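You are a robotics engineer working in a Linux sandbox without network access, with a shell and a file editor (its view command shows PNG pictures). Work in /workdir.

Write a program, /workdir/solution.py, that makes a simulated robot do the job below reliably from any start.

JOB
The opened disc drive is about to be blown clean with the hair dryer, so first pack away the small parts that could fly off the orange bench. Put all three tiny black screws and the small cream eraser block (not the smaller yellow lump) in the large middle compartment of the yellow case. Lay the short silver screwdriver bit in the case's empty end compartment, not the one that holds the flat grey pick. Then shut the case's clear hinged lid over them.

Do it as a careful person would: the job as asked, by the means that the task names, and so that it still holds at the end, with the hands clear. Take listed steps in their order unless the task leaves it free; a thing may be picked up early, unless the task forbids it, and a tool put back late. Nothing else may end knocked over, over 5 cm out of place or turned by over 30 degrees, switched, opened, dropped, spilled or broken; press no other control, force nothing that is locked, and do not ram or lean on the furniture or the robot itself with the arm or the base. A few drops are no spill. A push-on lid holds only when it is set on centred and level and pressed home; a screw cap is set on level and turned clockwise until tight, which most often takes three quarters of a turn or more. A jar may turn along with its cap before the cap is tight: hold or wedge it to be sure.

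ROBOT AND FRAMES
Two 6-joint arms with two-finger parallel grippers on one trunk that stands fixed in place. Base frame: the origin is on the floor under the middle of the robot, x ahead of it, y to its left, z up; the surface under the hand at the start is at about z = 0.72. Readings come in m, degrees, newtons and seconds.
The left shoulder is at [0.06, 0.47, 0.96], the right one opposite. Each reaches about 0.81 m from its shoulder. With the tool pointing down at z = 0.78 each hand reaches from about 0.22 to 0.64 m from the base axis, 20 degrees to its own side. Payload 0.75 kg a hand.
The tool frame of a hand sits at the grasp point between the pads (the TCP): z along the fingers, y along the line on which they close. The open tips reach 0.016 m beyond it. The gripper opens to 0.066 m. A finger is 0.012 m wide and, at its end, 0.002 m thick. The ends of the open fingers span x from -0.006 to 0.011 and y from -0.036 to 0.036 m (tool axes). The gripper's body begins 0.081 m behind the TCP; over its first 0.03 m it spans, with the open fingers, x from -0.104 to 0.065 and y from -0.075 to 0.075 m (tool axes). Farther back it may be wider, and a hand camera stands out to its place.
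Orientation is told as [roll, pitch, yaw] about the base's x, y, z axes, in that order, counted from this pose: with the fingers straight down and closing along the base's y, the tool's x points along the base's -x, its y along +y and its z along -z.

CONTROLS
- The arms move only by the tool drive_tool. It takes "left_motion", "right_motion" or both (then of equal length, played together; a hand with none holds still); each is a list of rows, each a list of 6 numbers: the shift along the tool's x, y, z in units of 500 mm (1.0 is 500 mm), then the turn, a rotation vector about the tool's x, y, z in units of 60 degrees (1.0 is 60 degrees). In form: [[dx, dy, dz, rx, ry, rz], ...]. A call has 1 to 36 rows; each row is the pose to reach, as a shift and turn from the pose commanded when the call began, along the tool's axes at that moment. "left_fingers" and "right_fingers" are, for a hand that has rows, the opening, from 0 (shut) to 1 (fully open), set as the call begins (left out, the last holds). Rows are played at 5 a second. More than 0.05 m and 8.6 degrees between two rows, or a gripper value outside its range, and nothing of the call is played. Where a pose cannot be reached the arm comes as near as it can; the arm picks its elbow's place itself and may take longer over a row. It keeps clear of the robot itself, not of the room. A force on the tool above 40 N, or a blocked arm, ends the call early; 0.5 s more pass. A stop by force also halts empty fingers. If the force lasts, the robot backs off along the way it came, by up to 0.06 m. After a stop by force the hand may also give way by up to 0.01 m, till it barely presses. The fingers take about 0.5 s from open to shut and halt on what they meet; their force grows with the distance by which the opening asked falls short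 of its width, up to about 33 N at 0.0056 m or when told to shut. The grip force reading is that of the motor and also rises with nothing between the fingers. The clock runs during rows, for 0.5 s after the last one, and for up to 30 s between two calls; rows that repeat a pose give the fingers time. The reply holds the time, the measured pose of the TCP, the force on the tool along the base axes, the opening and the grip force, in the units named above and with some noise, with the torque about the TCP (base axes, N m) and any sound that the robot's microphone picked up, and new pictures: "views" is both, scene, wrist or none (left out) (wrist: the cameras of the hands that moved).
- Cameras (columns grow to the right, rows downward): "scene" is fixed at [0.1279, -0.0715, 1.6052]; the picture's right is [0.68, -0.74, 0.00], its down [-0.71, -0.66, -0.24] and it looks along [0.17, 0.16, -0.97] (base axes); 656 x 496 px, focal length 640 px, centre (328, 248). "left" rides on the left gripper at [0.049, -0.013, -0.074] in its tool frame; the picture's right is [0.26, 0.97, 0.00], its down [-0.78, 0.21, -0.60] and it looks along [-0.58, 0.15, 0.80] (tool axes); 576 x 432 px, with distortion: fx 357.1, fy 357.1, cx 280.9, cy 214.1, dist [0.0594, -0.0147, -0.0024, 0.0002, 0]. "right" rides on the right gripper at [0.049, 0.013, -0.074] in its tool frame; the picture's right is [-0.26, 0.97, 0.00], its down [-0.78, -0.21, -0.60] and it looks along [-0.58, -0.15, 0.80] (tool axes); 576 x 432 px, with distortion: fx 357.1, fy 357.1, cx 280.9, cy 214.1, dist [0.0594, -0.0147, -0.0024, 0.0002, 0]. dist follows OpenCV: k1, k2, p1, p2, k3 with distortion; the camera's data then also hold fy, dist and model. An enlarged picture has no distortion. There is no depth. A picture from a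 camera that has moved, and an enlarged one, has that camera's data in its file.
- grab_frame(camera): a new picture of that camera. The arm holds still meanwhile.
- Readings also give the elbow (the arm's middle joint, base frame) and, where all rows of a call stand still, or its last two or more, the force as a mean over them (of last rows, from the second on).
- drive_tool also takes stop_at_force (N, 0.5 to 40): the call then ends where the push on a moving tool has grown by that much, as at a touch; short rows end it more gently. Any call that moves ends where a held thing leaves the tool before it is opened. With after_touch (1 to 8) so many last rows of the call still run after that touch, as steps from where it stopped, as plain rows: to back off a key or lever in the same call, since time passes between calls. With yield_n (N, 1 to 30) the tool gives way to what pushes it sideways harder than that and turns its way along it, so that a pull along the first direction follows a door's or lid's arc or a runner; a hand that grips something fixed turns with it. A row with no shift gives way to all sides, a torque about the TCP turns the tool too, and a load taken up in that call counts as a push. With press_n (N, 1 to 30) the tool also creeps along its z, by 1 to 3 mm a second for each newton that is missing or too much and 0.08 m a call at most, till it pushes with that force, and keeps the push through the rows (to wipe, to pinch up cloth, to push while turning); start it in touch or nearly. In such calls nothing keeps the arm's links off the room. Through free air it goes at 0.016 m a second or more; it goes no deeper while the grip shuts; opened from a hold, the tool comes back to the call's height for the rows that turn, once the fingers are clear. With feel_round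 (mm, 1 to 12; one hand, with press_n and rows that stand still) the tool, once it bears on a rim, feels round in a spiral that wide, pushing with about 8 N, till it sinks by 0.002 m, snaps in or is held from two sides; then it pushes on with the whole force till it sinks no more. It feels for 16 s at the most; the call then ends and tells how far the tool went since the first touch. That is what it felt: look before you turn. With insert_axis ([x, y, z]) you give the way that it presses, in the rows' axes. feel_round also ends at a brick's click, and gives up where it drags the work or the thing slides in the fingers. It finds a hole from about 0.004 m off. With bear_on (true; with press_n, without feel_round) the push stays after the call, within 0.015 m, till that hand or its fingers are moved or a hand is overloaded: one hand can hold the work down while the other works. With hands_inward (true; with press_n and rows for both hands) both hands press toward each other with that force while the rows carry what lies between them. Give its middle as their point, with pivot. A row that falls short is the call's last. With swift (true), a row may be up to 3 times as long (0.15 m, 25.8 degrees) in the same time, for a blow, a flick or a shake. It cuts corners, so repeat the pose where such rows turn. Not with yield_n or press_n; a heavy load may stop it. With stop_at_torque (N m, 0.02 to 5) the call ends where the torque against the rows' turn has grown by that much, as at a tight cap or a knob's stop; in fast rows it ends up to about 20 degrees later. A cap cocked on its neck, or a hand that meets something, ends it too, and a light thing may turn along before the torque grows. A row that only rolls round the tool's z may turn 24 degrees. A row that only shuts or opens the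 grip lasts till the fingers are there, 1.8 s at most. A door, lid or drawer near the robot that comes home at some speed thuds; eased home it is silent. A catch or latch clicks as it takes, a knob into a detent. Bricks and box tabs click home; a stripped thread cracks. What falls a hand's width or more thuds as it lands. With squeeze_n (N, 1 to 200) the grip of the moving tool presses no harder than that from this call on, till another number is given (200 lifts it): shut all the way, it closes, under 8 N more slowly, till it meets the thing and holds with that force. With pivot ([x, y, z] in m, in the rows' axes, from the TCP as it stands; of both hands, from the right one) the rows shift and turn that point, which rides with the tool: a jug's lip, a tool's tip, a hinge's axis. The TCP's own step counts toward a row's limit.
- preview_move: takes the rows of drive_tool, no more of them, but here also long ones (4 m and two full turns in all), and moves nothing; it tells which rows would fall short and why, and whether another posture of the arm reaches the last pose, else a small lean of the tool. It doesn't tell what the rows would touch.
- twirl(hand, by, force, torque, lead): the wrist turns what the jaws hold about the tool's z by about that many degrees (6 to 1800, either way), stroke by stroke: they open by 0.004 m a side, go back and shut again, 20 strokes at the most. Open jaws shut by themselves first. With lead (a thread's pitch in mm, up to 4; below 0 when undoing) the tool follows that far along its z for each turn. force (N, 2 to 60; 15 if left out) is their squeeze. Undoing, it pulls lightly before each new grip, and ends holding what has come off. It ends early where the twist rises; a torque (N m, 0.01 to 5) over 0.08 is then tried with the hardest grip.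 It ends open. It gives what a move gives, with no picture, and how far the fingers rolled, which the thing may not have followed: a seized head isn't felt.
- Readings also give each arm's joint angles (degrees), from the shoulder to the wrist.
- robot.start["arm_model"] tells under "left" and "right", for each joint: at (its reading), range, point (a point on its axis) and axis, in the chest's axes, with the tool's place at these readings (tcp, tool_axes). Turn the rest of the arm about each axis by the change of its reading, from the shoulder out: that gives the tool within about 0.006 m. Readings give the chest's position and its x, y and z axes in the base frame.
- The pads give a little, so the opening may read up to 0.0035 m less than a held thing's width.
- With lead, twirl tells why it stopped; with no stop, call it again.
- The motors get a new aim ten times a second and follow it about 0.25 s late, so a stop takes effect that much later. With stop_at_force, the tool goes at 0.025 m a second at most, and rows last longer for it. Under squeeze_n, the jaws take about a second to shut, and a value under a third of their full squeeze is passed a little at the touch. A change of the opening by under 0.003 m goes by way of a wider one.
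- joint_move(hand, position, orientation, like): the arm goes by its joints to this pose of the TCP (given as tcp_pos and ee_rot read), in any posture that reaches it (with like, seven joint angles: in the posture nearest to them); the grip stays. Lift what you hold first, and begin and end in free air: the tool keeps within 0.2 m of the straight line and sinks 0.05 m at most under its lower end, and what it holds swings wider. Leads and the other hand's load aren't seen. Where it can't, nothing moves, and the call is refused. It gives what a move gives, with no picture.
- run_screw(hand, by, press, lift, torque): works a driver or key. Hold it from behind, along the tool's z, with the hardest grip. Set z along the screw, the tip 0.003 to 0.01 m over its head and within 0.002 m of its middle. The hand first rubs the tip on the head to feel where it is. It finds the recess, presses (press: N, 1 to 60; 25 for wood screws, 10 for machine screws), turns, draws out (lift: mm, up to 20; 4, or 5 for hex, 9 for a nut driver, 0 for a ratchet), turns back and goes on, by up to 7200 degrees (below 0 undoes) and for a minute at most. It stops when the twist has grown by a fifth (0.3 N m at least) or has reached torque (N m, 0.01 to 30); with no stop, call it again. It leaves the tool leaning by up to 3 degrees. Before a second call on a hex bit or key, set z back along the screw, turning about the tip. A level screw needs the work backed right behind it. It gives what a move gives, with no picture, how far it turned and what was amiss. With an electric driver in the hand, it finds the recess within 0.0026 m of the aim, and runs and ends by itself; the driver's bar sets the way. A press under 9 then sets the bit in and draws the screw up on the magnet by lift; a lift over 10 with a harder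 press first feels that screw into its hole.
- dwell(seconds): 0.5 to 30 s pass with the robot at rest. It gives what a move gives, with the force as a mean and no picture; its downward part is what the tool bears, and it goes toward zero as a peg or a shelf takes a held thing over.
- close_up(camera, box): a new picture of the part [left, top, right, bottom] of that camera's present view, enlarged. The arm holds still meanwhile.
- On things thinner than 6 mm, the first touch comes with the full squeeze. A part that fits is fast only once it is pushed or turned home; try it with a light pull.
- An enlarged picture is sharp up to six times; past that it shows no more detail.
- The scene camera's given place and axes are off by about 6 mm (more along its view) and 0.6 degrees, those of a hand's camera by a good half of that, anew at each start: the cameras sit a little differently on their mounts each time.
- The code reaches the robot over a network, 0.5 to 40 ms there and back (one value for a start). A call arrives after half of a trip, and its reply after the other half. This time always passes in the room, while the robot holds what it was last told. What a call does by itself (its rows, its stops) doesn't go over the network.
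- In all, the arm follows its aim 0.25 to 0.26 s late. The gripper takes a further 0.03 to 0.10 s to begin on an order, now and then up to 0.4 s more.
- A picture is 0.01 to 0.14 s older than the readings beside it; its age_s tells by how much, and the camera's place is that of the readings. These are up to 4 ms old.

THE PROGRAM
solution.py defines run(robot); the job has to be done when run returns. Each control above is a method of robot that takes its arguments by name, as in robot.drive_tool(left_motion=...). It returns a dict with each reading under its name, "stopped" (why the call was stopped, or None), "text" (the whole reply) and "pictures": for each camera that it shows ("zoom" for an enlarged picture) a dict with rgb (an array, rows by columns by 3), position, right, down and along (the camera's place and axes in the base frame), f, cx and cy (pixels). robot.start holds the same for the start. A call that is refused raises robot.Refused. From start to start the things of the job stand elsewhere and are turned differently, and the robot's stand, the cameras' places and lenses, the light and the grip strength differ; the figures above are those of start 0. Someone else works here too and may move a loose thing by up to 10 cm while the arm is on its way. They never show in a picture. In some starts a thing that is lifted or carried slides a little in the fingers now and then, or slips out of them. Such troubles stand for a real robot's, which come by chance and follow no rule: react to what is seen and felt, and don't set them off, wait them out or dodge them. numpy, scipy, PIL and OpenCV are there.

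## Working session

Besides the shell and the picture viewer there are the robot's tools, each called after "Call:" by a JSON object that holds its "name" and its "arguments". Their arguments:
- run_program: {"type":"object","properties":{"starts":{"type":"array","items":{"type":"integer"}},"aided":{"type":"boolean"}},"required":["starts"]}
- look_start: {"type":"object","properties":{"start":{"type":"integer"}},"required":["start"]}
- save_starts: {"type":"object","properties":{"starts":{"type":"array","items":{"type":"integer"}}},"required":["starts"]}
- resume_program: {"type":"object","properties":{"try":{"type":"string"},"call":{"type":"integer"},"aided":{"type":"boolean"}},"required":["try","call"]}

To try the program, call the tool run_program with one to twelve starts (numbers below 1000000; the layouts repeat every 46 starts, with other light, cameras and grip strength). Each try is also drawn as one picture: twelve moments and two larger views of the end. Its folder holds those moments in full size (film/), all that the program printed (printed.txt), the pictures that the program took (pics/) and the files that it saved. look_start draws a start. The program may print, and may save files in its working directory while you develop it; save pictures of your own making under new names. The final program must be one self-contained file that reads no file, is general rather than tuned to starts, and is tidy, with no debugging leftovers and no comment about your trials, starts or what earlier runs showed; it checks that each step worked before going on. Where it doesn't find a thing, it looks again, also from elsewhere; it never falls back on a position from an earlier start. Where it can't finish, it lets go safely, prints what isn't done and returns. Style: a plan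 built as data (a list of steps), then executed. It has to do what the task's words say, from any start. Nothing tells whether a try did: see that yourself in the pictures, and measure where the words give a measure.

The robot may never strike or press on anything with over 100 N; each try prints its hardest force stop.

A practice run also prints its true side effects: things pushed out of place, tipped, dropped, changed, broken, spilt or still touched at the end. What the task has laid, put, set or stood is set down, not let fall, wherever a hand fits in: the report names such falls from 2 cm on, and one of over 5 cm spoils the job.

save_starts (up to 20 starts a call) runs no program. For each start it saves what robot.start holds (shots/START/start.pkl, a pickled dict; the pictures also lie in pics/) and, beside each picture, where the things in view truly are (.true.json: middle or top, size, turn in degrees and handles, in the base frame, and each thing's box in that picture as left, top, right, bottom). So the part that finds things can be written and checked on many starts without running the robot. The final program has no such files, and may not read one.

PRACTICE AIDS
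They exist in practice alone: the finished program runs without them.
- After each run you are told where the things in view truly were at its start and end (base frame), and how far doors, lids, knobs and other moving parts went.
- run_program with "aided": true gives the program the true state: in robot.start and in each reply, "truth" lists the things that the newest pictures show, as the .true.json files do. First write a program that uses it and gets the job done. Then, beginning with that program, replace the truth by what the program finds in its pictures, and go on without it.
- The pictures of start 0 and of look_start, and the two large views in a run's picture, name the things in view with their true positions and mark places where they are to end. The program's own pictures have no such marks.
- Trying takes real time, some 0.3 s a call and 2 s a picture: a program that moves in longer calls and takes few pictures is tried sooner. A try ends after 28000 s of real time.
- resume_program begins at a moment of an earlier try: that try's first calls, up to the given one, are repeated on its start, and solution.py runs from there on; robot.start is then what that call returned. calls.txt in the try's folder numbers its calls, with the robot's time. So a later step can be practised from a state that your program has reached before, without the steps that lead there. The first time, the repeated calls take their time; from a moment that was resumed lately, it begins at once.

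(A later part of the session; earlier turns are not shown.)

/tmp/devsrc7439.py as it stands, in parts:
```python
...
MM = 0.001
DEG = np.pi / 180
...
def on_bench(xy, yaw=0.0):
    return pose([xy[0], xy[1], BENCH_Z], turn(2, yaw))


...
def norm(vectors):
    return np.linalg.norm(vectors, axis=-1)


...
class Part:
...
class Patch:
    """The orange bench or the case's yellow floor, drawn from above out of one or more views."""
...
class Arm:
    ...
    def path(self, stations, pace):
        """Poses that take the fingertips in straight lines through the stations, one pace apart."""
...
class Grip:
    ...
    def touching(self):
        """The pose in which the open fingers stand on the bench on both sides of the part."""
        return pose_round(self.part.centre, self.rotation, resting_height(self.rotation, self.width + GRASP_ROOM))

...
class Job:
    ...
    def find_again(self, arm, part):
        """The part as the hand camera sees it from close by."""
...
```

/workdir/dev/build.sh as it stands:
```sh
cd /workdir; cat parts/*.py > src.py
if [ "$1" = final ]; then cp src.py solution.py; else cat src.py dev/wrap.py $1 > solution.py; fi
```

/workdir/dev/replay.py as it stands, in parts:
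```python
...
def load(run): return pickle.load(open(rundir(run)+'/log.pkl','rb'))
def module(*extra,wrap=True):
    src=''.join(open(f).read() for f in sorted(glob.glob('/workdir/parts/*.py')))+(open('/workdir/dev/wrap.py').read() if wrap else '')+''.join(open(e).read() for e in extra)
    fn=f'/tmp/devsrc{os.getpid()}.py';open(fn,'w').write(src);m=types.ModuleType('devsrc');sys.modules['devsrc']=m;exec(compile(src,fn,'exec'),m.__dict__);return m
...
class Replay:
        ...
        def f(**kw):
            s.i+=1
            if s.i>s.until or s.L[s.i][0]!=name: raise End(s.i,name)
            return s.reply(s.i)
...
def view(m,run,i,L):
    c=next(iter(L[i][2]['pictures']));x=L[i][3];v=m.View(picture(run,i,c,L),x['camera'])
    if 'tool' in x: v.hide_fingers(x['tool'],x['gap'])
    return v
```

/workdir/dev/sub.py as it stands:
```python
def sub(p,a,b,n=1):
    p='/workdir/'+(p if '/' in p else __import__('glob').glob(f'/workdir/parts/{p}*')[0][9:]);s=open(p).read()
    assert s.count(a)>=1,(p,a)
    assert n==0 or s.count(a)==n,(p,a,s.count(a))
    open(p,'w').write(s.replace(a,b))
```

View /workdir/view/a.png

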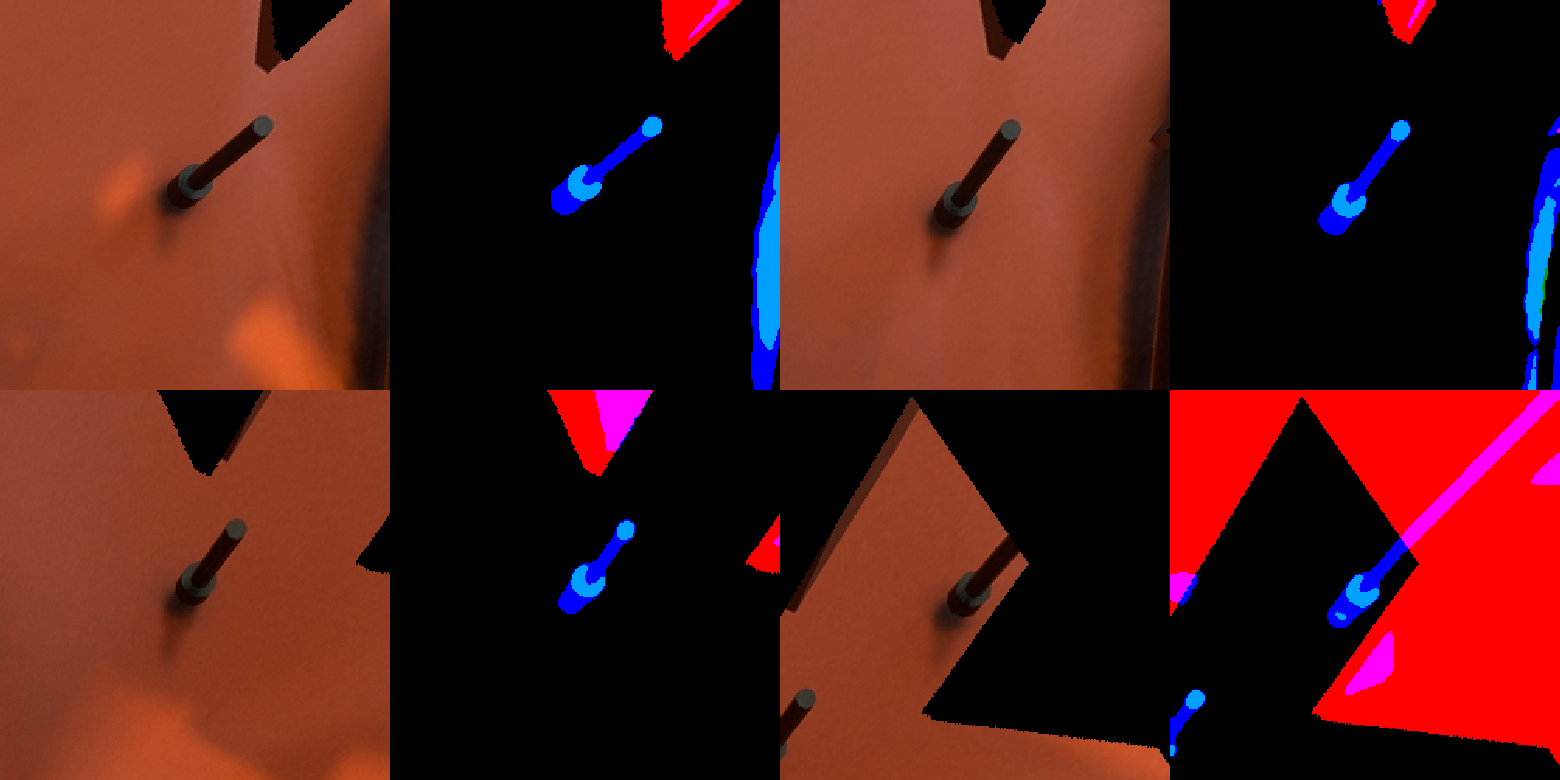

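```bash
cd /workdir && cat > /tmp/e.py <<'E'
import sys;sys.path.insert(0,'/workdir/dev')
from sub import sub
sub('30','if length < 14 * MM and 1.8','if length < 14 * MM + self.smear and 1.8')
sub('30','''    """The screw in the posture and at the place in which its outline suits a close view best, and how well."""
    patch = Patch([view], on_bench(screw.centre), 13 * MM, 13 * MM, 0.125 * MM, screw.in_case)
    black = np.clip(1.6 - 2 * patch.tint / np.percentile(patch.tint, 70), 0, 1) * patch.clear
    half, fits = round(9 * MM / patch.step), []
''','''    """The screw in the posture and at the place in which its outline suits a close view best, and how well.

    One that lies with its shank toward the camera looks as if it stood, so its known posture is favoured.
    """
    patch = Patch([view], on_bench(screw.centre), 14 * MM, 14 * MM, 0.125 * MM, screw.in_case)
    grey, dark = (values / np.percentile(values, 70) for values in (patch.tint, patch.red))
    black = np.clip(np.maximum(1.6 - 2 * grey, 2.4 - 6 * dark), 0, 1) * patch.clear
    half, fits = round(10 * MM / patch.step), []
''')
sub('30','''    return max(fits, key=lambda fit: fit[1] + 0.02 * fit[0].upright)''','''    return max(fits, key=lambda fit: fit[1] + (0.02 if screw.upright else -0.1) * fit[0].upright)''')
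sub('60','''        frames = grips.touching()
''','''        frames = grips.touching()
        # Leaning toward its camera, the hand sees the part at a flat angle.
        costs = costs + (np.minimum(grips.pitch + 10 * DEG, 0) / (14 * DEG)) ** 2
''')
E
python /tmp/e.py; cat > dev/t_fs.py <<'E'
import sys;sys.path.insert(0,'/workdir/dev')
from replay import *
import re
from multiprocessing import Pool
m=module(wrap=False);MM=m.MM
def one(run):
    L=load(run);R=[];up=True;kind=None;prev=None
    for l in open(run+'/dev.txt'):
        w=l.split()
        if len(w)<3: continue
        if w[1]=='survey': up=True
        if (w[1]=='seen' and w[2]=='screw') or 'screw is not where' in l:
            i=int(w[0]);v=view(m,run,i,L);c=L[i][3]['points'].mean(0)
            class A:
                def look(s,p): return v,None
            S=[];f=m.fit_screw
            def g(*a): r=f(*a);S.append(r[1]);return r
            m.fit_screw=g
            try: r=m.Job.find_again(None,A(),m.Part(m.SCREW,c,0,False,0,up))
            except m.Trouble: r=None
            m.fit_screw=f;was='none' if 'TROUBLE' in l else 'up' if 'up' in w else 'lie';now='none' if r is None else 'up' if r.upright else 'lie'
            R.append((os.path.basename(run),i,was,now,float(w[-1]) if was!='none' else 0,round(S[-1],2) if S else 0,round(m.norm(r.centre-L[i][3]['centre'])/MM,1) if r and was!='none' else 0))
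            if r: up=r.upright
    return R
R=sum(Pool(4).map(one,sorted(sum((glob.glob('/workdir/runs/'+a) for a in sys.argv[1:]),[]))),[])
for r in R:
    if r[2]!=r[3] or r[3]!='up' or r[6]>.6 or r[5]<.72: print(*r)
print(len(R),np.percentile([r[4:] for r in R if r[2]==r[3]=='up'],[0,5,50,100],axis=0).T)
E
python dev/t_fs.py '02[0356]*'
```

```text
023_start57 100 lie lie 0.86 0.86 0.1
023_start57 104 lie lie 0.8 0.83 0.1
023_start60 107 lie lie 0.64 0.79 3.6
023_start60 111 lie lie 0.91 0.92 0.5
023_start61 226 none none 0 0 0
025_start70 140 lie lie 0.87 0.87 0.0
025_start70 144 lie lie 0.86 0.86 0.0
025_start75 240 none none 0 0 0
025_start75 348 none none 0 0 0
025_start75 405 none none 0 0 0
025_start75 462 none none 0 0 0
025_start75 571 none none 0 0 0
025_start75 627 none none 0 0 0
025_start76 129 none up 0 0.85 0
025_start77 158 lie lie 0.74 0.77 0.2
025_start77 162 lie lie 0.74 0.75 0.8
026_start70 60 none up 0 0.83 0
026_start70 162 up up 0.7 0.86 0.8
026_start70 189 up up 0.71 0.86 0.8
026_start70 215 up up 0.7 0.85 0.8
026_start70 257 lie lie 0.87 0.87 0.0
026_start70 261 up lie 0.78 0.84 1.3
026_start70 265 lie lie 0.8 0.8 0.0
026_start70 282 lie lie 0.88 0.89 0.0
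026_start70 286 lie lie 0.82 0.88 0.3
026_start70 315 none up 0 0.85 0
026_start70 332 lie lie 0.88 0.88 0.0
026_start70 336 up lie 0.78 0.83 1.4
026_start70 340 lie lie 0.78 0.79 0.0
026_start70 371 none up 0 0.86 0
026_start70 388 lie lie 0.86 0.86 0.0
026_start70 392 up lie 0.78 0.82 1.3
026_start70 396 lie lie 0.81 0.81 0.0
026_start72 93 lie lie 0.87 0.89 0.1
026_start72 98 lie lie 0.89 0.9 0.0
026_start72 166 lie lie 0.84 0.92 0.5
026_start72 170 lie lie 0.84 0.93 0.5
026_start76 444 lie lie 0.86 0.87 0.0
026_start76 448 lie lie 0.84 0.84 0.0
026_start76 730 none up 0 0.85 0
519 [[0.7  0.88 0.9  0.97]
 [0.79 0.91 0.93 0.97]
 [0.   0.   0.   0.8 ]]
```

```bash
cd /workdir && bash dev/build.sh && python dev/fake.py 3 26 2>&1 | tail -4 | cut -c1-200
```

```text
3 [459.  78.] 45 [835, 181] sL0,0 z8 sR40,15 z11 eL5,5 z7 bL5,0 z10 free 0.7 t 7
26 [480. -70.] 0 [166, 701] sR25,0 z9 eR-20,-5 z9 bR5,0 z10 free 0.7 t 6
```

Call:
{"name": "run_program", "arguments": {"starts": [78,79,80,81,82,83,84,85,86,88,89,90]}}

```text
start 78: the program ran to its end; ended at 370 s after 238 calls; force stops 0; side effects: none; picture: runs/027_start78/film.png
truly, at the start (base frame, m): laptop screw middle [0.414, 0.153, 0.723], turned 88.0 degrees; screw case middle well top [0.375, -0.072, 0.723], turned -90.0 degrees; laptop screw middle [0.441, -0.315, 0.723], turned -100.0 degrees; eraser middle [0.349, 0.143, 0.723], turned -124.0 degrees; driver bit middle [0.421, 0.054, 0.723], turned 17.0 degrees; screw case near well top [0.333, -0.072, 0.723], turned -90.0 degrees; clear case lid middle [0.38, -0.126, 0.774], turned to 110.0 degrees (shut 0.0, open 180.0); prying pick middle [0.424, -0.055, 0.724], turned -90.0 degrees; screw case middle [0.38, -0.07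, 0.729], turned -90.0 degrees; hair dryer cord middle [0.493, -0.253, 0.726]; red meter plug middle [0.551, 0.316, 0.758], turned -102.0 degrees; test lead middle [0.507, 0.325, 0.73]; near memory clip middle [0.617, -0.038, 0.748], turned to 0.0 degrees (shut 0.0, open 4.0); laser sled middle [0.685, 0.085, 0.76], slid to 0.0 (shut 0.0, open 0.016); mains tester middle [0.622, -0.211, 0.727], turned 5.0 degrees; zero knob middle [0.604, 0.308, 0.755], turned to -0.0 degrees (shut -90.0, open 90.0)
truly, at the end (base frame, m): laptop screw middle [0.385, -0.059, 0.725], turned 27.0 degrees; screw case middle well top [0.374, -0.07, 0.723], turned -90.0 degrees; eraser middle [0.368, -0.092, 0.726], turned 0.0 degrees; driver bit middle [0.33, -0.07, 0.726], turned -91.0 degrees; screw case near well top [0.333, -0.07, 0.723], turned -90.0 degrees; clear case lid middle [0.379, -0.069, 0.739], turned to -0.0 degrees (shut 0.0, open 180.0); network plug middle [0.503, 0.356, 0.724], turned -137.0 degrees; test lead middle [0.507, 0.325, 0.73]; red meter plug middle [0.551, 0.316, 0.758], turned -102.0 degrees; hair dryer cord middle [0.493, -0.253, 0.726]; black meter plug middle [0.568, 0.396, 0.758], turned -102.0 degrees; phone plug middle [0.52, 0.517, 0.726], turned 98.0 degrees; white network cable middle [0.548, 0.482, 0.736]; white usb lead middle [0.551, 0.479, 0.734]; range dial middle [0.587, 0.352, 0.756], turned to -0.0 degrees (shut 0.0, open 330.0); usb plug middle [0.561, 0.492, 0.731], turned 88.0 degrees
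truly, parts that move: clear case lid turns from 0 (shut) to 180 (open) degrees: 110 at the start, -0 to 110.1 on the way, -0 at the end; near memory clip turns from 0 (shut) to 4 (open) degrees: 0 at the start, 0 to 0 on the way, 0 at the end; laser sled slides from 0 (shut) to 16 (open) mm: 0 at the start, 0 to 0 on the way, 0 at the end; zero knob turns from -90 (shut) to 90 (open) degrees: -0 at the start, -0 to -0 on the way, -0 at the end; range dial turns from 0 (shut) to 330 (open) degrees: -0 at the start, -0 to -0 on the way, -0 at the end; black laptop lid turns from 0 (shut) to 125 (open) degrees: -0 at the start, -0 to -0 on the way, -0 at the end; drive spindle turns from 0 (shut) to 360 (open) degrees: -0 at the start, -0 to -0 on the way, -0 at the end; far memory clip turns from 0 (shut) to 4 (open) degrees: 0 at the start, 0 to 0 on the way, 0 at the end
The screws, the eraser and the bit are packed and the lid is shut.

start 79: the program ran to its end; ended at 363 s after 232 calls; force stops 0; side effects: none; picture: runs/027_start79/film.png
truly, at the start (base frame, m): screw case middle well top [0.493, -0.033, 0.723], turned -45.0 degrees; laptop screw middle [0.476, -0.213, 0.723], turned 117.0 degrees; eraser middle [0.435, 0.069, 0.723], turned 54.0 degrees; driver bit middle [0.352, 0.067, 0.723], turned 150.0 degrees; screw case near well top [0.463, -0.062, 0.723], turned -45.0 degrees; clear case lid middle [0.535, -0.068, 0.774], turned to 110.0 degrees (shut 0.0, open 180.0); prying pick middle [0.515, 0.013, 0.724], turned -45.0 degrees; screw case middle [0.495, -0.028, 0.729], turned -45.0 degrees; near memory clip middle [0.64, 0.162, 0.748], turned to 0.0 degrees (shut 0.0, open 4.0); red meter plug middle [0.343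, 0.366, 0.758], turned -57.0 degrees; test lead middle [0.305, 0.341, 0.73]; laser sled middle [0.6, 0.298, 0.76], slid to 0.0 (shut 0.0, open 0.016); memory module middle [0.659, 0.192, 0.746], turned -40.0 degrees; opened laptop middle [0.647, 0.196, 0.74], turned -40.0 degrees; black laptop lid middle [0.646, 0.195, 0.723], turned to -0.0 degrees (shut 0.0, open 125.0); zero knob middle [0.386, 0.398, 0.755], turned to -0.0 degrees (shut -90.0, open 90.0)
truly, at the end (base frame, m): screw case middle well top [0.492, -0.033, 0.723], turned -45.0 degrees; eraser middle [0.497, -0.052, 0.726], turned 42.0 degrees; driver bit middle [0.465, -0.061, 0.726], turned 134.0 degrees; screw case near well top [0.462, -0.062, 0.723], turned -45.0 degrees; clear case lid middle [0.495, -0.029, 0.739], turned to -0.0 degrees (shut 0.0, open 180.0); range dial middle [0.343, 0.417, 0.756], turned to -0.0 degrees (shut 0.0, open 330.0); red meter plug middle [0.343, 0.366, 0.758], turned -57.0 degrees; test lead middle [0.349, 0.439, 0.748]; zero knob middle [0.386, 0.398, 0.755], turned to -0.0 degrees (shut -90.0, open 90.0); network plug middle [0.28, 0.36, 0.724], turned -92.0 degrees; white network cable middle [0.223, 0.481, 0.736]; white usb lead middle [0.227, 0.481, 0.734]; test lead middle [0.305, 0.341, 0.73]; multimeter middle [0.375, 0.436, 0.737], turned -57.0 degrees; charger cable middle [0.192, 0.517, 0.726]; laser sled middle [0.6, 0.298, 0.76], slid to 0.0 (shut 0.0, open 0.016)
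truly, parts that move: clear case lid turns from 0 (shut) to 180 (open) degrees: 110 at the start, -0 to 110.1 on the way, -0 at the end; near memory clip turns from 0 (shut) to 4 (open) degrees: 0 at the start, 0 to 0 on the way, 0 at the end; laser sled slides from 0 (shut) to 16 (open) mm: 0 at the start, 0 to 0 on the way, 0 at the end; black laptop lid turns from 0 (shut) to 125 (open) degrees: -0 at the start, -0 to -0 on the way, -0 at the end; zero knob turns from -90 (shut) to 90 (open) degrees: -0 at the start, -0 to -0 on the way, -0 at the end; range dial turns from 0 (shut) to 330 (open) degrees: -0 at the start, -0 to -0 on the way, -0 at the end; far memory clip turns from 0 (shut) to 4 (open) degrees: 0 at the start, 0 to 0 on the way, 0 at the end; drive spindle turns from 0 (shut) to 360 (open) degrees: -0 at the start, -0 to -0 on the way, -0 at the end
Could not lay the bit in the empty end compartment at this attempt: the bit is not properly in the fingers.
The screws, the eraser and the bit are packed and the lid is shut.

start 80: the program ran to its end; ended at 348 s after 231 calls; force stops 0; side effects: none; picture: runs/027_start80/film.png
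truly, at the start (base frame, m): screw case middle well top [0.457, 0.002, 0.723], turned -45.0 degrees; laptop screw middle [0.494, -0.115, 0.723], turned 96.0 degrees; eraser middle [0.351, 0.202, 0.723], turned 25.0 degrees; driver bit middle [0.266, 0.061, 0.723], turned -121.0 degrees; screw case near well top [0.428, -0.027, 0.723], turned -45.0 degrees; clear case lid middle [0.499, -0.033, 0.774], turned to 110.0 degrees (shut 0.0, open 180.0); screw case middle [0.46, 0.007, 0.729], turned -45.0 degrees; red meter plug middle [0.307, 0.401, 0.758], turned -57.0 degrees; prying pick middle [0.48, 0.048, 0.724], turned -45.0 degrees; test lead middle [0.27, 0.377, 0.73]; laser sled middle [0.565, 0.333, 0.76], slid to 0.0 (shut 0.0, open 0.016); zero knob middle [0.351, 0.433, 0.755], turned to -0.0 degrees (shut -90.0, open 90.0); near memory clip middle [0.604, 0.198, 0.748], turned to 0.0 degrees (shut 0.0, open 4.0); hair dryer cord middle [0.669, -0.042, 0.726]; range dial middle [0.307, 0.452, 0.756], turned to -0.0 degrees (shut 0.0, open 330.0); drive spindle middle [0.602, 0.324, 0.76], turned to -0.0 degrees (shut 0.0, open 360.0)
truly, at the end (base frame, m): screw case middle well top [0.458, 0.004, 0.723], turned -45.0 degrees; eraser middle [0.466, -0.016, 0.726], turned 44.0 degrees; driver bit middle [0.427, -0.022, 0.726], turned 137.0 degrees; screw case near well top [0.429, -0.025, 0.723], turned -45.0 degrees; clear case lid middle [0.461, 0.008, 0.739], turned to -0.0 degrees (shut 0.0, open 180.0); red meter plug middle [0.307, 0.401, 0.758], turned -57.0 degrees; black meter plug middle [0.263, 0.47, 0.758], turned -57.0 degrees; range dial middle [0.307, 0.452, 0.756], turned to -0.0 degrees (shut 0.0, open 330.0); zero knob middle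 [0.351, 0.433, 0.755], turned to -0.0 degrees (shut -90.0, open 90.0); test lead middle [0.313, 0.475, 0.748]; test lead middle [0.27, 0.377, 0.73]; network plug middle [0.245, 0.395, 0.724], turned -92.0 degrees; multimeter middle [0.34, 0.471, 0.737], turned -57.0 degrees; white usb lead middle [0.192, 0.516, 0.734]; white network cable middle [0.187, 0.516, 0.736]; phone plug middle [0.282, 0.529, 0.723], turned -40.0 degrees
truly, parts that move: clear case lid turns from 0 (shut) to 180 (open) degrees: 110 at the start, -0 to 110.1 on the way, -0 at the end; laser sled slides from 0 (shut) to 16 (open) mm: 0 at the start, 0 to 0 on the way, 0 at the end; zero knob turns from -90 (shut) to 90 (open) degrees: -0 at the start, -0 to -0 on the way, -0 at the end; near memory clip turns from 0 (shut) to 4 (open) degrees: 0 at the start, 0 to 0 on the way, 0 at the end; range dial turns from 0 (shut) to 330 (open) degrees: -0 at the start, -0 to -0 on the way, -0 at the end; drive spindle turns from 0 (shut) to 360 (open) degrees: -0 at the start, -0 to -0 on the way, -0 at the end; black laptop lid turns from 0 (shut) to 125 (open) degrees: -0 at the start, -0 to -0 on the way, -0 at the end; far memory clip turns from 0 (shut) to 4 (open) degrees: 0 at the start, 0 to 0 on the way, 0 at the end
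Could not put the third screw in the middle compartment at this attempt: the screw is not properly in the fingers.
The screws, the eraser and the bit are packed and the lid is shut.

start 81: the program ran to its end; ended at 414 s after 270 calls; force stops 0; side effects: none; picture: runs/027_start81/film.png
truly, at the start (base frame, m): laptop screw middle [0.437, 0.055, 0.723], turned 96.0 degrees; screw case middle well top [0.475, -0.072, 0.723], turned -90.0 degrees; laptop screw middle [0.427, -0.203, 0.723], turned 23.0 degrees; eraser middle [0.418, 0.103, 0.723], turned -47.0 degrees; driver bit middle [0.363, -0.089, 0.723], turned -139.0 degrees; screw case near well top [0.433, -0.072, 0.723], turned -90.0 degrees; clear case lid middle [0.48, -0.126, 0.774], turned to 110.0 degrees (shut 0.0, open 180.0); screw case middle [0.48, -0.07, 0.729], turned -90.0 degrees; prying pick middle [0.524, -0.055, 0.724], turned -90.0 degrees; hair dryer cord middle [0.593, -0.253, 0.726]; test lead middle [0.607, 0.325, 0.73]; mains tester middle [0.722, -0.211, 0.727], turned 5.0 degrees; flat screwdriver middle [0.765, -0.221, 0.729], turned 11.0 degrees; network plug middle [0.603, 0.356, 0.724], turned -137.0 degrees; near memory clip middle [0.717, -0.038, 0.748], turned to 0.0 degrees (shut 0.0, open 4.0); zero knob middle [0.704, 0.308, 0.755], turned to -0.0 degrees (shut -90.0, open 90.0)
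truly, at the end (base frame, m): laptop screw middle [0.483, -0.085, 0.725], turned 47.0 degrees; screw case middle well top [0.475, -0.071, 0.723], turned -90.0 degrees; eraser middle [0.466, -0.089, 0.726], turned 179.0 degrees; driver bit middle [0.436, -0.076, 0.726], turned -90.0 degrees; screw case near well top [0.433, -0.071, 0.723], turned -90.0 degrees; clear case lid middle [0.48, -0.071, 0.739], turned to -0.0 degrees (shut 0.0, open 180.0); floor fan vanes middle [0.283, -0.664, 0.99], turned to 0.0 degrees (shut 0.0, open 180.0); network plug middle [0.603, 0.356, 0.724], turned -137.0 degrees; test lead middle [0.607, 0.325, 0.73]; hair dryer cord middle [0.593, -0.253, 0.726]; phone plug middle [0.62, 0.517, 0.726], turned 98.0 degrees
truly, parts that move: clear case lid turns from 0 (shut) to 180 (open) degrees: 110 at the start, -0 to 110.1 on the way, -0 at the end; near memory clip turns from 0 (shut) to 4 (open) degrees: 0 at the start, 0 to 0 on the way, 0 at the end; zero knob turns from -90 (shut) to 90 (open) degrees: -0 at the start, -0 to -0 on the way, -0 at the end; black laptop lid turns from 0 (shut) to 125 (open) degrees: -0 at the start, -0 to -0 on the way, -0 at the end; far memory clip turns from 0 (shut) to 4 (open) degrees: 0 at the start, 0 to 0 on the way, 0 at the end; laser sled slides from 0 (shut) to 16 (open) mm: 0 at the start, 0 to 0 on the way, 0 at the end; drive spindle turns from 0 (shut) to 360 (open) degrees: -0 at the start, -0 to -0 on the way, -0 at the end; range dial turns from 0 (shut) to 330 (open) degrees: -0 at the start, -0 to -0 on the way, -0 at the end
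Could not put the first screw in the middle compartment at this attempt: the screw is not properly in the fingers.
Could not put the eraser in the middle compartment at this attempt: the eraser is not where it was seen.
The screws, the eraser and the bit are packed and the lid is shut.

start 82: the program ran to its end; ended at 359 s after 232 calls; force stops 0; side effects: none; picture: runs/027_start82/film.png
truly, at the start (base frame, m): screw case middle well top [0.457, 0.002, 0.723], turned -45.0 degrees; eraser middle [0.349, 0.12, 0.723], turned -39.0 degrees; driver bit middle [0.385, -0.09, 0.723], turned -176.0 degrees; screw case near well top [0.428, -0.027, 0.723], turned -45.0 degrees; clear case lid middle [0.499, -0.033, 0.774], turned to 110.0 degrees (shut 0.0, open 180.0); near memory clip middle [0.604, 0.198, 0.748], turned to 0.0 degrees (shut 0.0, open 4.0); laser sled middle [0.565, 0.333, 0.76], slid to 0.0 (shut 0.0, open 0.016); prying pick middle [0.48, 0.048, 0.724], turned -45.0 degrees; memory module middle [0.623, 0.227, 0.746], turned -40.0 degrees; opened laptop middle [0.612, 0.231, 0.74], turned -40.0 degrees; drive spindle middle [0.602, 0.324, 0.76], turned to -0.0 degrees (shut 0.0, open 360.0); black laptop lid middle [0.611, 0.23, 0.723], turned to -0.0 degrees (shut 0.0, open 125.0); disc drive middle [0.603, 0.323, 0.758], turned -56.0 degrees; disc tray middle [0.593, 0.339, 0.756], slid to 0.0 (shut 0.0, open 0.095); screw case middle [0.46, 0.007, 0.729], turned -45.0 degrees; far memory clip middle [0.649, 0.251, 0.748], turned to 0.0 degrees (shut 0.0, open 4.0)
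truly, at the end (base frame, m): screw case middle well top [0.453, 0.0, 0.723], turned -45.0 degrees; eraser middle [0.46, -0.014, 0.726], turned 45.0 degrees; driver bit middle [0.424, -0.028, 0.726], turned -44.0 degrees; screw case near well top [0.423, -0.029, 0.723], turned -45.0 degrees; clear case lid middle [0.456, 0.004, 0.739], turned to -0.0 degrees (shut 0.0, open 180.0); test lead middle [0.27, 0.377, 0.73]; laser sled middle [0.565, 0.333, 0.76], slid to 0.0 (shut 0.0, open 0.016); disc tray middle [0.593, 0.339, 0.756], slid to 0.0 (shut 0.0, open 0.095); drive spindle middle [0.602, 0.324, 0.76], turned to -0.0 degrees (shut 0.0, open 360.0); audio cable middle [0.491, 0.622, 0.726]; hair dryer middle [0.496, 0.565, 0.754], turned -25.0 degrees; rubber foot middle [0.57, 0.52, 0.727], turned -10.0 degrees; disc drive middle [0.603, 0.323, 0.758], turned -56.0 degrees; broken cable clip middle [0.598, 0.527, 0.726], turned -75.0 degrees; jack plug middle [0.616, 0.534, 0.727], turned -79.0 degrees; near memory clip middle [0.604, 0.198, 0.748], turned to 0.0 degrees (shut 0.0, open 4.0)
truly, parts that move: clear case lid turns from 0 (shut) to 180 (open) degrees: 110 at the start, -0 to 110.2 on the way, -0 at the end; near memory clip turns from 0 (shut) to 4 (open) degrees: 0 at the start, 0 to 0 on the way, 0 at the end; laser sled slides from 0 (shut) to 16 (open) mm: 0 at the start, 0 to 0 on the way, 0 at the end; drive spindle turns from 0 (shut) to 360 (open) degrees: -0 at the start, -0 to -0 on the way, -0 at the end; black laptop lid turns from 0 (shut) to 125 (open) degrees: -0 at the start, -0 to -0 on the way, -0 at the end; disc tray slides from 0 (shut) to 95 (open) mm: 0 at the start, 0 to 0 on the way, 0 at the end; far memory clip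 turns from 0 (shut) to 4 (open) degrees: 0 at the start, 0 to 0 on the way, 0 at the end
Could not put the first screw in the middle compartment at this attempt: the screw is not properly in the fingers.
The screws, the eraser and the bit are packed and the lid is shut.

start 83: the program ran to its end; ended at 346 s after 233 calls; force stops 0; side effects: none; picture: runs/027_start83/film.png
truly, at the start (base frame, m): screw case middle well top [0.475, -0.072, 0.723], turned -90.0 degrees; laptop screw middle [0.484, 0.036, 0.723], turned 30.0 degrees; eraser middle [0.435, 0.051, 0.723], turned -116.0 degrees; driver bit middle [0.343, 0.081, 0.723], turned -94.0 degrees; screw case near well top [0.433, -0.072, 0.723], turned -90.0 degrees; clear case lid middle [0.48, -0.126, 0.774], turned to 110.0 degrees (shut 0.0, open 180.0); screw case middle [0.48, -0.07, 0.729], turned -90.0 degrees; prying pick middle [0.524, -0.055, 0.724], turned -90.0 degrees; hair dryer cord middle [0.593, -0.253, 0.726]; test lead middle [0.607, 0.325, 0.73]; red meter plug middle [0.651, 0.316, 0.758], turned -102.0 degrees
truly, at the end (base frame, m): screw case middle well top [0.474, -0.071, 0.723], turned -90.0 degrees; laptop screw middle [0.48, -0.082, 0.725], turned 95.0 degrees; eraser middle [0.463, -0.088, 0.726], turned -179.0 degrees; driver bit middle [0.433, -0.076, 0.726], turned -90.0 degrees; screw case near well top [0.433, -0.071, 0.723], turned -90.0 degrees; clear case lid middle [0.479, -0.07, 0.739], turned to -0.0 degrees (shut 0.0, open 180.0); floor fan vanes middle [0.283, -0.664, 0.99], turned to 0.0 degrees (shut 0.0, open 180.0); test lead middle [0.607, 0.325, 0.73]; hair dryer cord middle [0.593, -0.253, 0.726]
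truly, parts that move: clear case lid turns from 0 (shut) to 180 (open) degrees: 110 at the start, -0 to 110.1 on the way, -0 at the end; near memory clip turns from 0 (shut) to 4 (open) degrees: 0 at the start, 0 to 0 on the way, 0 at the end; black laptop lid turns from 0 (shut) to 125 (open) degrees: -0 at the start, -0 to -0 on the way, -0 at the end; far memory clip turns from 0 (shut) to 4 (open) degrees: 0 at the start, 0 to 0 on the way, 0 at the end; laser sled slides from 0 (shut) to 16 (open) mm: 0 at the start, 0 to 0 on the way, 0 at the end; drive spindle turns from 0 (shut) to 360 (open) degrees: -0 at the start, -0 to -0 on the way, -0 at the end; silver laptop lid turns from 0 (shut) to 130 (open) degrees: -0 at the start, -0 to -0 on the way, -0 at the end; tweezer arm turns from 0 (shut) to 3 (open) degrees: -0 at the start, -0 to -0 on the way, -0 at the end
The screws, the eraser and the bit are packed and the lid is shut.

start 84: the program ran to its end; ended at 317 s after 193 calls; force stops 0; side effects: none; picture: runs/027_start84/film.png
truly, at the start (base frame, m): laptop screw middle [0.537, 0.127, 0.723], turned 31.0 degrees; screw case middle well top [0.475, -0.072, 0.723], turned -90.0 degrees; laptop screw middle [0.373, 0.181, 0.723], turned 99.0 degrees; laptop screw middle [0.386, -0.127, 0.723], turned 98.0 degrees; eraser middle [0.531, 0.035, 0.723], turned 4.0 degrees; driver bit middle [0.441, 0.05, 0.723], turned 7.0 degrees; screw case near well top [0.433, -0.072, 0.723], turned -90.0 degrees; clear case lid middle [0.48, -0.126, 0.774], turned to 110.0 degrees (shut 0.0, open 180.0); screw case middle [0.48, -0.07, 0.729], turned -90.0 degrees; prying pick middle [0.524, -0.055, 0.724], turned -90.0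 degrees; test lead middle [0.607, 0.325, 0.73]; red meter plug middle [0.651, 0.316, 0.758], turned -102.0 degrees; network plug middle [0.603, 0.356, 0.724], turned -137.0 degrees; hair dryer cord middle [0.593, -0.253, 0.726]; near memory clip middle [0.717, -0.038, 0.748], turned to 0.0 degrees (shut 0.0, open 4.0); zero knob middle [0.704, 0.308, 0.755], turned to -0.0 degrees (shut -90.0, open 90.0)
truly, at the end (base frame, m): laptop screw middle [0.481, -0.053, 0.726], turned 14.0 degrees; screw case middle well top [0.474, -0.072, 0.723], turned -90.0 degrees; laptop screw middle [0.488, -0.066, 0.725], turned 51.0 degrees; laptop screw middle [0.49, -0.089, 0.726], turned 119.0 degrees; eraser middle [0.47, -0.088, 0.726], turned 1.0 degrees; driver bit middle [0.434, -0.072, 0.726], turned 89.0 degrees; screw case near well top [0.433, -0.072, 0.723], turned -90.0 degrees; clear case lid middle [0.479, -0.071, 0.739], turned to -0.0 degrees (shut 0.0, open 180.0); floor fan vanes middle [0.283, -0.664, 0.99], turned to 0.0 degrees (shut 0.0, open 180.0); network plug middle [0.603, 0.356, 0.724], turned -137.0 degrees; test lead middle [0.607, 0.325, 0.73]; hair dryer cord middle [0.593, -0.253, 0.726]; red meter plug middle [0.651, 0.316, 0.758], turned -102.0 degrees
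truly, parts that move: clear case lid turns from 0 (shut) to 180 (open) degrees: 110 at the start, -0 to 110.1 on the way, -0 at the end; near memory clip turns from 0 (shut) to 4 (open) degrees: 0 at the start, 0 to 0 on the way, 0 at the end; zero knob turns from -90 (shut) to 90 (open) degrees: -0 at the start, -0 to -0 on the way, -0 at the end; black laptop lid turns from 0 (shut) to 125 (open) degrees: -0 at the start, -0 to -0 on the way, -0 at the end; far memory clip turns from 0 (shut) to 4 (open) degrees: 0 at the start, 0 to 0 on the way, 0 at the end; laser sled slides from 0 (shut) to 16 (open) mm: 0 at the start, 0 to 0 on the way, 0 at the end; range dial turns from 0 (shut) to 330 (open) degrees: -0 at the start, -0 to -0 on the way, -0 at the end; floor fan vanes turns from 0 (shut) to 180 (open) degrees: 0 at the start, 0 to 0 on the way, 0 at the end
The screws, the eraser and the bit are packed and the lid is shut.

start 85: the program ran to its end; ended at 519 s after 296 calls; force stops 0; side effects: none; picture: runs/027_start85/film.png
truly, at the start (base frame, m): screw case middle well top [0.492, -0.033, 0.723], turned -45.0 degrees; eraser middle [0.332, 0.103, 0.723], turned -135.0 degrees; driver bit middle [0.338, -0.061, 0.723], turned -95.0 degrees; screw case near well top [0.463, -0.062, 0.723], turned -45.0 degrees; clear case lid middle [0.535, -0.068, 0.774], turned to 110.0 degrees (shut 0.0, open 180.0); red meter plug middle [0.343, 0.366, 0.758], turned -57.0 degrees; laser sled middle [0.601, 0.297, 0.76], slid to 0.0 (shut 0.0, open 0.016); zero knob middle [0.386, 0.398, 0.755], turned to -0.0 degrees (shut -90.0, open 90.0); test lead middle [0.306, 0.341, 0.73]; near memory clip middle [0.64, 0.162, 0.748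], turned to 0.0 degrees (shut 0.0, open 4.0); drive spindle middle [0.638, 0.289, 0.76], turned to -0.0 degrees (shut 0.0, open 360.0); disc tray middle [0.628, 0.303, 0.756], slid to 0.0 (shut 0.0, open 0.095); prying pick middle [0.515, 0.013, 0.724], turned -45.0 degrees; disc drive middle [0.639, 0.287, 0.758], turned -56.0 degrees; memory module middle [0.659, 0.192, 0.746], turned -40.0 degrees; opened laptop middle [0.647, 0.196, 0.74], turned -40.0 degrees
truly, at the end (base frame, m): screw case middle well top [0.491, -0.034, 0.723], turned -46.0 degrees; eraser middle [0.497, -0.053, 0.726], turned -136.0 degrees; driver bit middle [0.466, -0.06, 0.726], turned -46.0 degrees; screw case near well top [0.461, -0.063, 0.723], turned -46.0 degrees; clear case lid middle [0.494, -0.03, 0.739], turned to -0.0 degrees (shut 0.0, open 180.0); black meter plug middle [0.298, 0.435, 0.758], turned -57.0 degrees; range dial middle [0.343, 0.417, 0.756], turned to -0.0 degrees (shut 0.0, open 330.0); red meter plug middle [0.343, 0.366, 0.758], turned -57.0 degrees; test lead middle [0.349, 0.439, 0.748]; zero knob middle [0.386, 0.398, 0.755], turned to -0.0 degrees (shut -90.0, open 90.0); network plug middle [0.28, 0.36, 0.724], turned -92.0 degrees; test lead middle [0.306, 0.341, 0.73]; white network cable middle [0.223, 0.481, 0.736]; white usb lead middle [0.227, 0.481, 0.734]; multimeter middle [0.375, 0.435, 0.737], turned -57.0 degrees; phone plug middle [0.317, 0.494, 0.723], turned -40.0 degrees
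truly, parts that move: clear case lid turns from 0 (shut) to 180 (open) degrees: 110 at the start, -0 to 110.1 on the way, -0 at the end; laser sled slides from 0 (shut) to 16 (open) mm: 0 at the start, 0 to 0 on the way, 0 at the end; zero knob turns from -90 (shut) to 90 (open) degrees: -0 at the start, -0 to -0 on the way, -0 at the end; near memory clip turns from 0 (shut) to 4 (open) degrees: 0 at the start, 0 to 0 on the way, 0 at the end; drive spindle turns from 0 (shut) to 360 (open) degrees: -0 at the start, -0 to -0 on the way, -0 at the end; disc tray slides from 0 (shut) to 95 (open) mm: 0 at the start, 0 to 0 on the way, 0 at the end; range dial turns from 0 (shut) to 330 (open) degrees: -0 at the start, -0 to -0 on the way, -0 at the end; black laptop lid turns from 0 (shut) to 125 (open) degrees: -0 at the start, -0 to -0 on the way, -0 at the end
Could not put the second screw in the middle compartment at this attempt: the screw is not properly in the fingers.
The screws, the eraser and the bit are packed and the lid is shut.

start 86: the program ran to its end; ended at 348 s after 224 calls; force stops 0; side effects: none; picture: runs/027_start86/film.png
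truly, at the start (base frame, m): laptop screw middle [0.379, 0.059, 0.723], turned 60.0 degrees; screw case middle well top [0.475, -0.072, 0.723], turned -90.0 degrees; laptop screw middle [0.305, 0.143, 0.723], turned -61.0 degrees; laptop screw middle [0.53, -0.236, 0.723], turned 95.0 degrees; eraser middle [0.539, 0.076, 0.723], turned 68.0 degrees; driver bit middle [0.35, -0.105, 0.723], turned 5.0 degrees; screw case near well top [0.433, -0.072, 0.723], turned -90.0 degrees; clear case lid middle [0.48, -0.126, 0.774], turned to 110.0 degrees (shut 0.0, open 180.0); hair dryer cord middle [0.593, -0.253, 0.726]; screw case middle [0.48, -0.07, 0.729], turned -90.0 degrees; prying pick middle [0.524, -0.055, 0.724], turned -90.0 degrees; flat screwdriver middle [0.765, -0.221, 0.729], turned 11.0 degrees; mains tester middle [0.722, -0.211, 0.727], turned 5.0 degrees; rosin lump middle [0.692, -0.443, 0.744], turned -90.0 degrees; solder coil middle [0.721, -0.467, 0.746], turned -90.0 degrees; silver laptop lid middle [0.727, -0.461, 0.738], turned to -0.0 degrees (shut 0.0, open 130.0)
truly, at the end (base frame, m): laptop screw middle [0.474, -0.041, 0.725], turned 20.0 degrees; screw case middle well top [0.474, -0.07, 0.723], turned -90.0 degrees; laptop screw middle [0.48, -0.051, 0.725], turned -68.0 degrees; eraser middle [0.473, -0.087, 0.726], turned 0.0 degrees; driver bit middle [0.434, -0.067, 0.726], turned 89.0 degrees; screw case near well top [0.432, -0.07, 0.723], turned -90.0 degrees; clear case lid middle [0.479, -0.069, 0.739], turned to -0.0 degrees (shut 0.0, open 180.0); floor fan vanes middle [0.283, -0.664, 0.99], turned to 0.0 degrees (shut 0.0, open 180.0); network plug middle [0.603, 0.356, 0.724], turned -137.0 degrees; test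 lead middle [0.607, 0.325, 0.73]; hair dryer cord middle [0.593, -0.253, 0.726]; phone plug middle [0.62, 0.517, 0.726], turned 98.0 degrees; red meter plug middle [0.651, 0.316, 0.758], turned -102.0 degrees
truly, parts that move: clear case lid turns from 0 (shut) to 180 (open) degrees: 110 at the start, -0 to 110.1 on the way, -0 at the end; silver laptop lid turns from 0 (shut) to 130 (open) degrees: -0 at the start, -0 to -0 on the way, -0 at the end; near memory clip turns from 0 (shut) to 4 (open) degrees: 0 at the start, 0 to 0 on the way, 0 at the end; black laptop lid turns from 0 (shut) to 125 (open) degrees: -0 at the start, -0 to -0 on the way, -0 at the end; far memory clip turns from 0 (shut) to 4 (open) degrees: 0 at the start, 0 to 0 on the way, 0 at the end; laser sled slides from 0 (shut) to 16 (open) mm: 0 at the start, 0 to 0 on the way, 0 at the end; zero knob turns from -90 (shut) to 90 (open) degrees: -0 at the start, -0 to -0 on the way, -0 at the end; range dial turns from 0 (shut) to 330 (open) degrees: -0 at the start, -0 to -0 on the way, -0 at the end
The screws, the eraser and the bit are packed and the lid is shut.

start 88: the program ran to its end; ended at 429 s after 306 calls; force stops 0; side effects: screw on the floor; picture: runs/027_start88/film.png
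truly, at the start (base frame, m): screw case middle well top [0.457, 0.073, 0.723], turned -45.0 degrees; laptop screw middle [0.443, -0.059, 0.723], turned 155.0 degrees; eraser middle [0.341, 0.241, 0.723], turned 172.0 degrees; driver bit middle [0.385, 0.224, 0.723], turned -144.0 degrees; screw case near well top [0.428, 0.044, 0.723], turned -45.0 degrees; clear case lid middle [0.499, 0.038, 0.774], turned to 110.0 degrees (shut 0.0, open 180.0); laser sled middle [0.565, 0.404, 0.76], slid to 0.0 (shut 0.0, open 0.016); near memory clip middle [0.604, 0.268, 0.748], turned to 0.0 degrees (shut 0.0, open 4.0); drive spindle middle [0.602, 0.395, 0.76], turned to -0.0 degrees (shut 0.0, open 360.0); disc tray middle [0.592, 0.41, 0.756], slid to 0.0 (shut 0.0, open 0.095); disc drive middle [0.603, 0.394, 0.758], turned -56.0 degrees; memory module middle [0.623, 0.298, 0.746], turned -40.0 degrees; opened laptop middle [0.612, 0.302, 0.74], turned -40.0 degrees; screw case middle [0.46, 0.078, 0.729], turned -45.0 degrees; black laptop lid middle [0.611, 0.301, 0.723], turned to -0.0 degrees (shut 0.0, open 125.0); far memory clip middle [0.649, 0.322, 0.748], turned to 0.0 degrees (shut 0.0, open 4.0)
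truly, at the end (base frame, m): screw case middle well top [0.457, 0.073, 0.723], turned -45.0 degrees; eraser middle [0.341, 0.241, 0.723], turned 172.0 degrees; driver bit middle [0.385, 0.224, 0.723], turned -144.0 degrees; screw case near well top [0.428, 0.044, 0.723], turned -45.0 degrees; clear case lid middle [0.499, 0.038, 0.774], turned to 110.1 degrees (shut 0.0, open 180.0); test lead middle [0.27, 0.447, 0.73]; range dial middle [0.307, 0.523, 0.756], turned to -0.0 degrees (shut 0.0, open 330.0); zero knob middle [0.351, 0.504, 0.755], turned to -0.0 degrees (shut -90.0, open 90.0); black meter plug middle [0.263, 0.541, 0.758], turned -57.0 degrees; network plug middle [0.245, 0.466, 0.724], turned -92.0 degrees; test lead middle [0.313, 0.545, 0.748]; multimeter middle [0.339, 0.542, 0.737], turned -57.0 degrees; white usb lead middle [0.192, 0.587, 0.734]; white network cable middle [0.187, 0.587, 0.736]; charger cable middle [0.157, 0.623, 0.726]; laser sled middle [0.565, 0.404, 0.76], slid to 0.0 (shut 0.0, open 0.016)
truly, parts that move: clear case lid turns from 0 (shut) to 180 (open) degrees: 110 at the start, 110 to 110.1 on the way, 110.1 at the end; laser sled slides from 0 (shut) to 16 (open) mm: 0 at the start, 0 to 0 on the way, 0 at the end; near memory clip turns from 0 (shut) to 4 (open) degrees: 0 at the start, 0 to 0 on the way, 0 at the end; drive spindle turns from 0 (shut) to 360 (open) degrees: -0 at the start, -0 to -0 on the way, -0 at the end; disc tray slides from 0 (shut) to 95 (open) mm: 0 at the start, 0 to 0 on the way, 0 at the end; black laptop lid turns from 0 (shut) to 125 (open) degrees: -0 at the start, -0 to -0 on the way, -0 at the end; far memory clip turns from 0 (shut) to 4 (open) degrees: 0 at the start, 0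 to 0 on the way, 0 at the end; range dial turns from 0 (shut) to 330 (open) degrees: -0 at the start, -0 to -0 on the way, -0 at the end
Could not put the first screw in the middle compartment at this attempt: the screw is not properly in the fingers.
Could not put the first screw in the middle compartment at this attempt: the screw is not properly in the fingers.
Could not put the third screw in the middle compartment at this attempt: no arm can take the screw where it lies.
Could not put the third screw in the middle compartment at this attempt: no arm can take the screw where it lies.
Could not put the third screw in the middle compartment at this attempt: the screw is not where it was seen.
Could not put the third screw in the middle compartment at this attempt: no screw is to be seen.
Could not put the third screw in the middle compartment at this attempt: the screw is not where it was seen.
Could not put the third screw in the middle compartment at this attempt: no arm can take the screw where it lies.
Not done: put the third screw in the middle compartment; put the eraser in the middle compartment; lay the bit in the empty end compartment; check that the screws are still in the case; check that the eraser is still in the case; check that the bit is still in the case; shut the lid; take the hands clear.

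start 89: the program ran to its end; ended at 342 s after 238 calls; force stops 0; side effects: none; picture: runs/027_start89/film.png
truly, at the start (base frame, m): laptop screw middle [0.359, 0.104, 0.723], turned -85.0 degrees; screw case middle well top [0.475, -0.072, 0.723], turned -90.0 degrees; laptop screw middle [0.412, -0.009, 0.723], turned 166.0 degrees; eraser middle [0.52, 0.056, 0.723], turned -141.0 degrees; driver bit middle [0.336, 0.149, 0.723], turned -42.0 degrees; screw case near well top [0.433, -0.072, 0.723], turned -90.0 degrees; clear case lid middle [0.48, -0.126, 0.774], turned to 110.0 degrees (shut 0.0, open 180.0); screw case middle [0.48, -0.07, 0.729], turned -90.0 degrees; prying pick middle [0.524, -0.055, 0.724], turned -90.0 degrees; hair dryer cord middle [0.593, -0.253, 0.726]; mains tester middle [0.722, -0.211, 0.727], turned 5.0 degrees; flat screwdriver middle [0.765, -0.221, 0.729], turned 11.0 degrees
truly, at the end (base frame, m): laptop screw middle [0.48, -0.058, 0.725], turned 172.0 degrees; screw case middle well top [0.471, -0.07, 0.723], turned -90.0 degrees; laptop screw middle [0.489, -0.083, 0.726], turned 93.0 degrees; eraser middle [0.461, -0.087, 0.726], turned 177.0 degrees; driver bit middle [0.424, -0.069, 0.726], turned 86.0 degrees; screw case near well top [0.43, -0.07, 0.723], turned -90.0 degrees; clear case lid middle [0.476, -0.069, 0.739], turned to -0.0 degrees (shut 0.0, open 180.0); floor fan vanes middle [0.283, -0.664, 0.99], turned to 0.0 degrees (shut 0.0, open 180.0); network plug middle [0.603, 0.356, 0.724], turned -137.0 degrees; test lead middle [0.607, 0.325, 0.73]; hair dryer cord middle [0.593, -0.253, 0.726]; phone plug middle [0.62, 0.517, 0.726], turned 98.0 degrees; red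 meter plug middle [0.651, 0.316, 0.758], turned -102.0 degrees; black meter plug middle [0.668, 0.396, 0.758], turned -102.0 degrees; white network cable middle [0.648, 0.482, 0.736]; white usb lead middle [0.651, 0.479, 0.734]
truly, parts that move: clear case lid turns from 0 (shut) to 180 (open) degrees: 110 at the start, -0 to 110.1 on the way, -0 at the end; near memory clip turns from 0 (shut) to 4 (open) degrees: 0 at the start, 0 to 0 on the way, 0 at the end; black laptop lid turns from 0 (shut) to 125 (open) degrees: -0 at the start, -0 to -0 on the way, -0 at the end; far memory clip turns from 0 (shut) to 4 (open) degrees: 0 at the start, 0 to 0 on the way, 0 at the end; laser sled slides from 0 (shut) to 16 (open) mm: 0 at the start, 0 to 0 on the way, 0 at the end; silver laptop lid turns from 0 (shut) to 130 (open) degrees: -0 at the start, -0 to -0 on the way, -0 at the end; zero knob turns from -90 (shut) to 90 (open) degrees: -0 at the start, -0 to -0 on the way, -0 at the end; range dial turns from 0 (shut) to 330 (open) degrees: -0 at the start, -0 to -0 on the way, -0 at the end
The screws, the eraser and the bit are packed and the lid is shut.

start 90: the program ran to its end; ended at 336 s after 229 calls; force stops 0; side effects: none; picture: runs/027_start90/film.png
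truly, at the start (base frame, m): screw case middle well top [0.475, -0.072, 0.723], turned -90.0 degrees; eraser middle [0.397, 0.072, 0.723], turned -135.0 degrees; driver bit middle [0.339, -0.093, 0.723], turned -154.0 degrees; screw case near well top [0.433, -0.072, 0.723], turned -90.0 degrees; clear case lid middle [0.48, -0.126, 0.774], turned to 110.0 degrees (shut 0.0, open 180.0); screw case middle [0.48, -0.07, 0.729], turned -90.0 degrees; hair dryer cord middle [0.593, -0.253, 0.726]; prying pick middle [0.524, -0.055, 0.724], turned -90.0 degrees; mains tester middle [0.722, -0.211, 0.727], turned 5.0 degrees; flat screwdriver middle [0.765, -0.221, 0.729], turned 11.0 degrees; test lead middle [0.607, 0.325, 0.73]; red meter plug middle [0.651, 0.316, 0.758], turned -102.0 degrees; near memory clip middle [0.717, -0.038, 0.748], turned to 0.0 degrees (shut 0.0, open 4.0); network plug middle [0.603, 0.356, 0.724], turned -137.0 degrees; memory module middle [0.751, -0.03, 0.746], turned -85.0 degrees; opened laptop middle [0.746, -0.019, 0.74], turned -85.0 degrees
truly, at the end (base frame, m): screw case middle well top [0.474, -0.071, 0.723], turned -90.0 degrees; eraser middle [0.465, -0.09, 0.726], turned 180.0 degrees; driver bit middle [0.434, -0.075, 0.726], turned -92.0 degrees; screw case near well top [0.432, -0.071, 0.723], turned -90.0 degrees; clear case lid middle [0.479, -0.071, 0.739], turned to -0.0 degrees (shut 0.0, open 180.0); floor fan vanes middle [0.283, -0.664, 0.99], turned to 0.0 degrees (shut 0.0, open 180.0); network plug middle [0.603, 0.356, 0.724], turned -137.0 degrees; test lead middle [0.607, 0.325, 0.73]; hair dryer cord middle [0.593, -0.253, 0.726]; red meter plug middle [0.651, 0.316, 0.758], turned -102.0 degrees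; black meter plug middle [0.668, 0.396, 0.758], turned -102.0 degrees; white network cable middle [0.648, 0.482, 0.736]; white usb lead middle [0.651, 0.479, 0.734]
truly, parts that move: clear case lid turns from 0 (shut) to 180 (open) degrees: 110 at the start, -0 to 110.1 on the way, -0 at the end; near memory clip turns from 0 (shut) to 4 (open) degrees: 0 at the start, 0 to 0 on the way, 0 at the end; black laptop lid turns from 0 (shut) to 125 (open) degrees: -0 at the start, -0 to -0 on the way, -0 at the end; far memory clip turns from 0 (shut) to 4 (open) degrees: 0 at the start, 0 to 0 on the way, 0 at the end; laser sled slides from 0 (shut) to 16 (open) mm: 0 at the start, 0 to 0 on the way, 0 at the end; drive spindle turns from 0 (shut) to 360 (open) degrees: -0 at the start, -0 to -0 on the way, -0 at the end; silver laptop lid turns from 0 (shut) to 130 (open) degrees: -0 at the start, -0 to -0 on the way, -0 at the end; zero knob turns from -90 (shut) to 90 (open) degrees: -0 at the start, -0 to -0 on the way, -0 at the end
The screws, the eraser and the bit are packed and the lid is shut.
```

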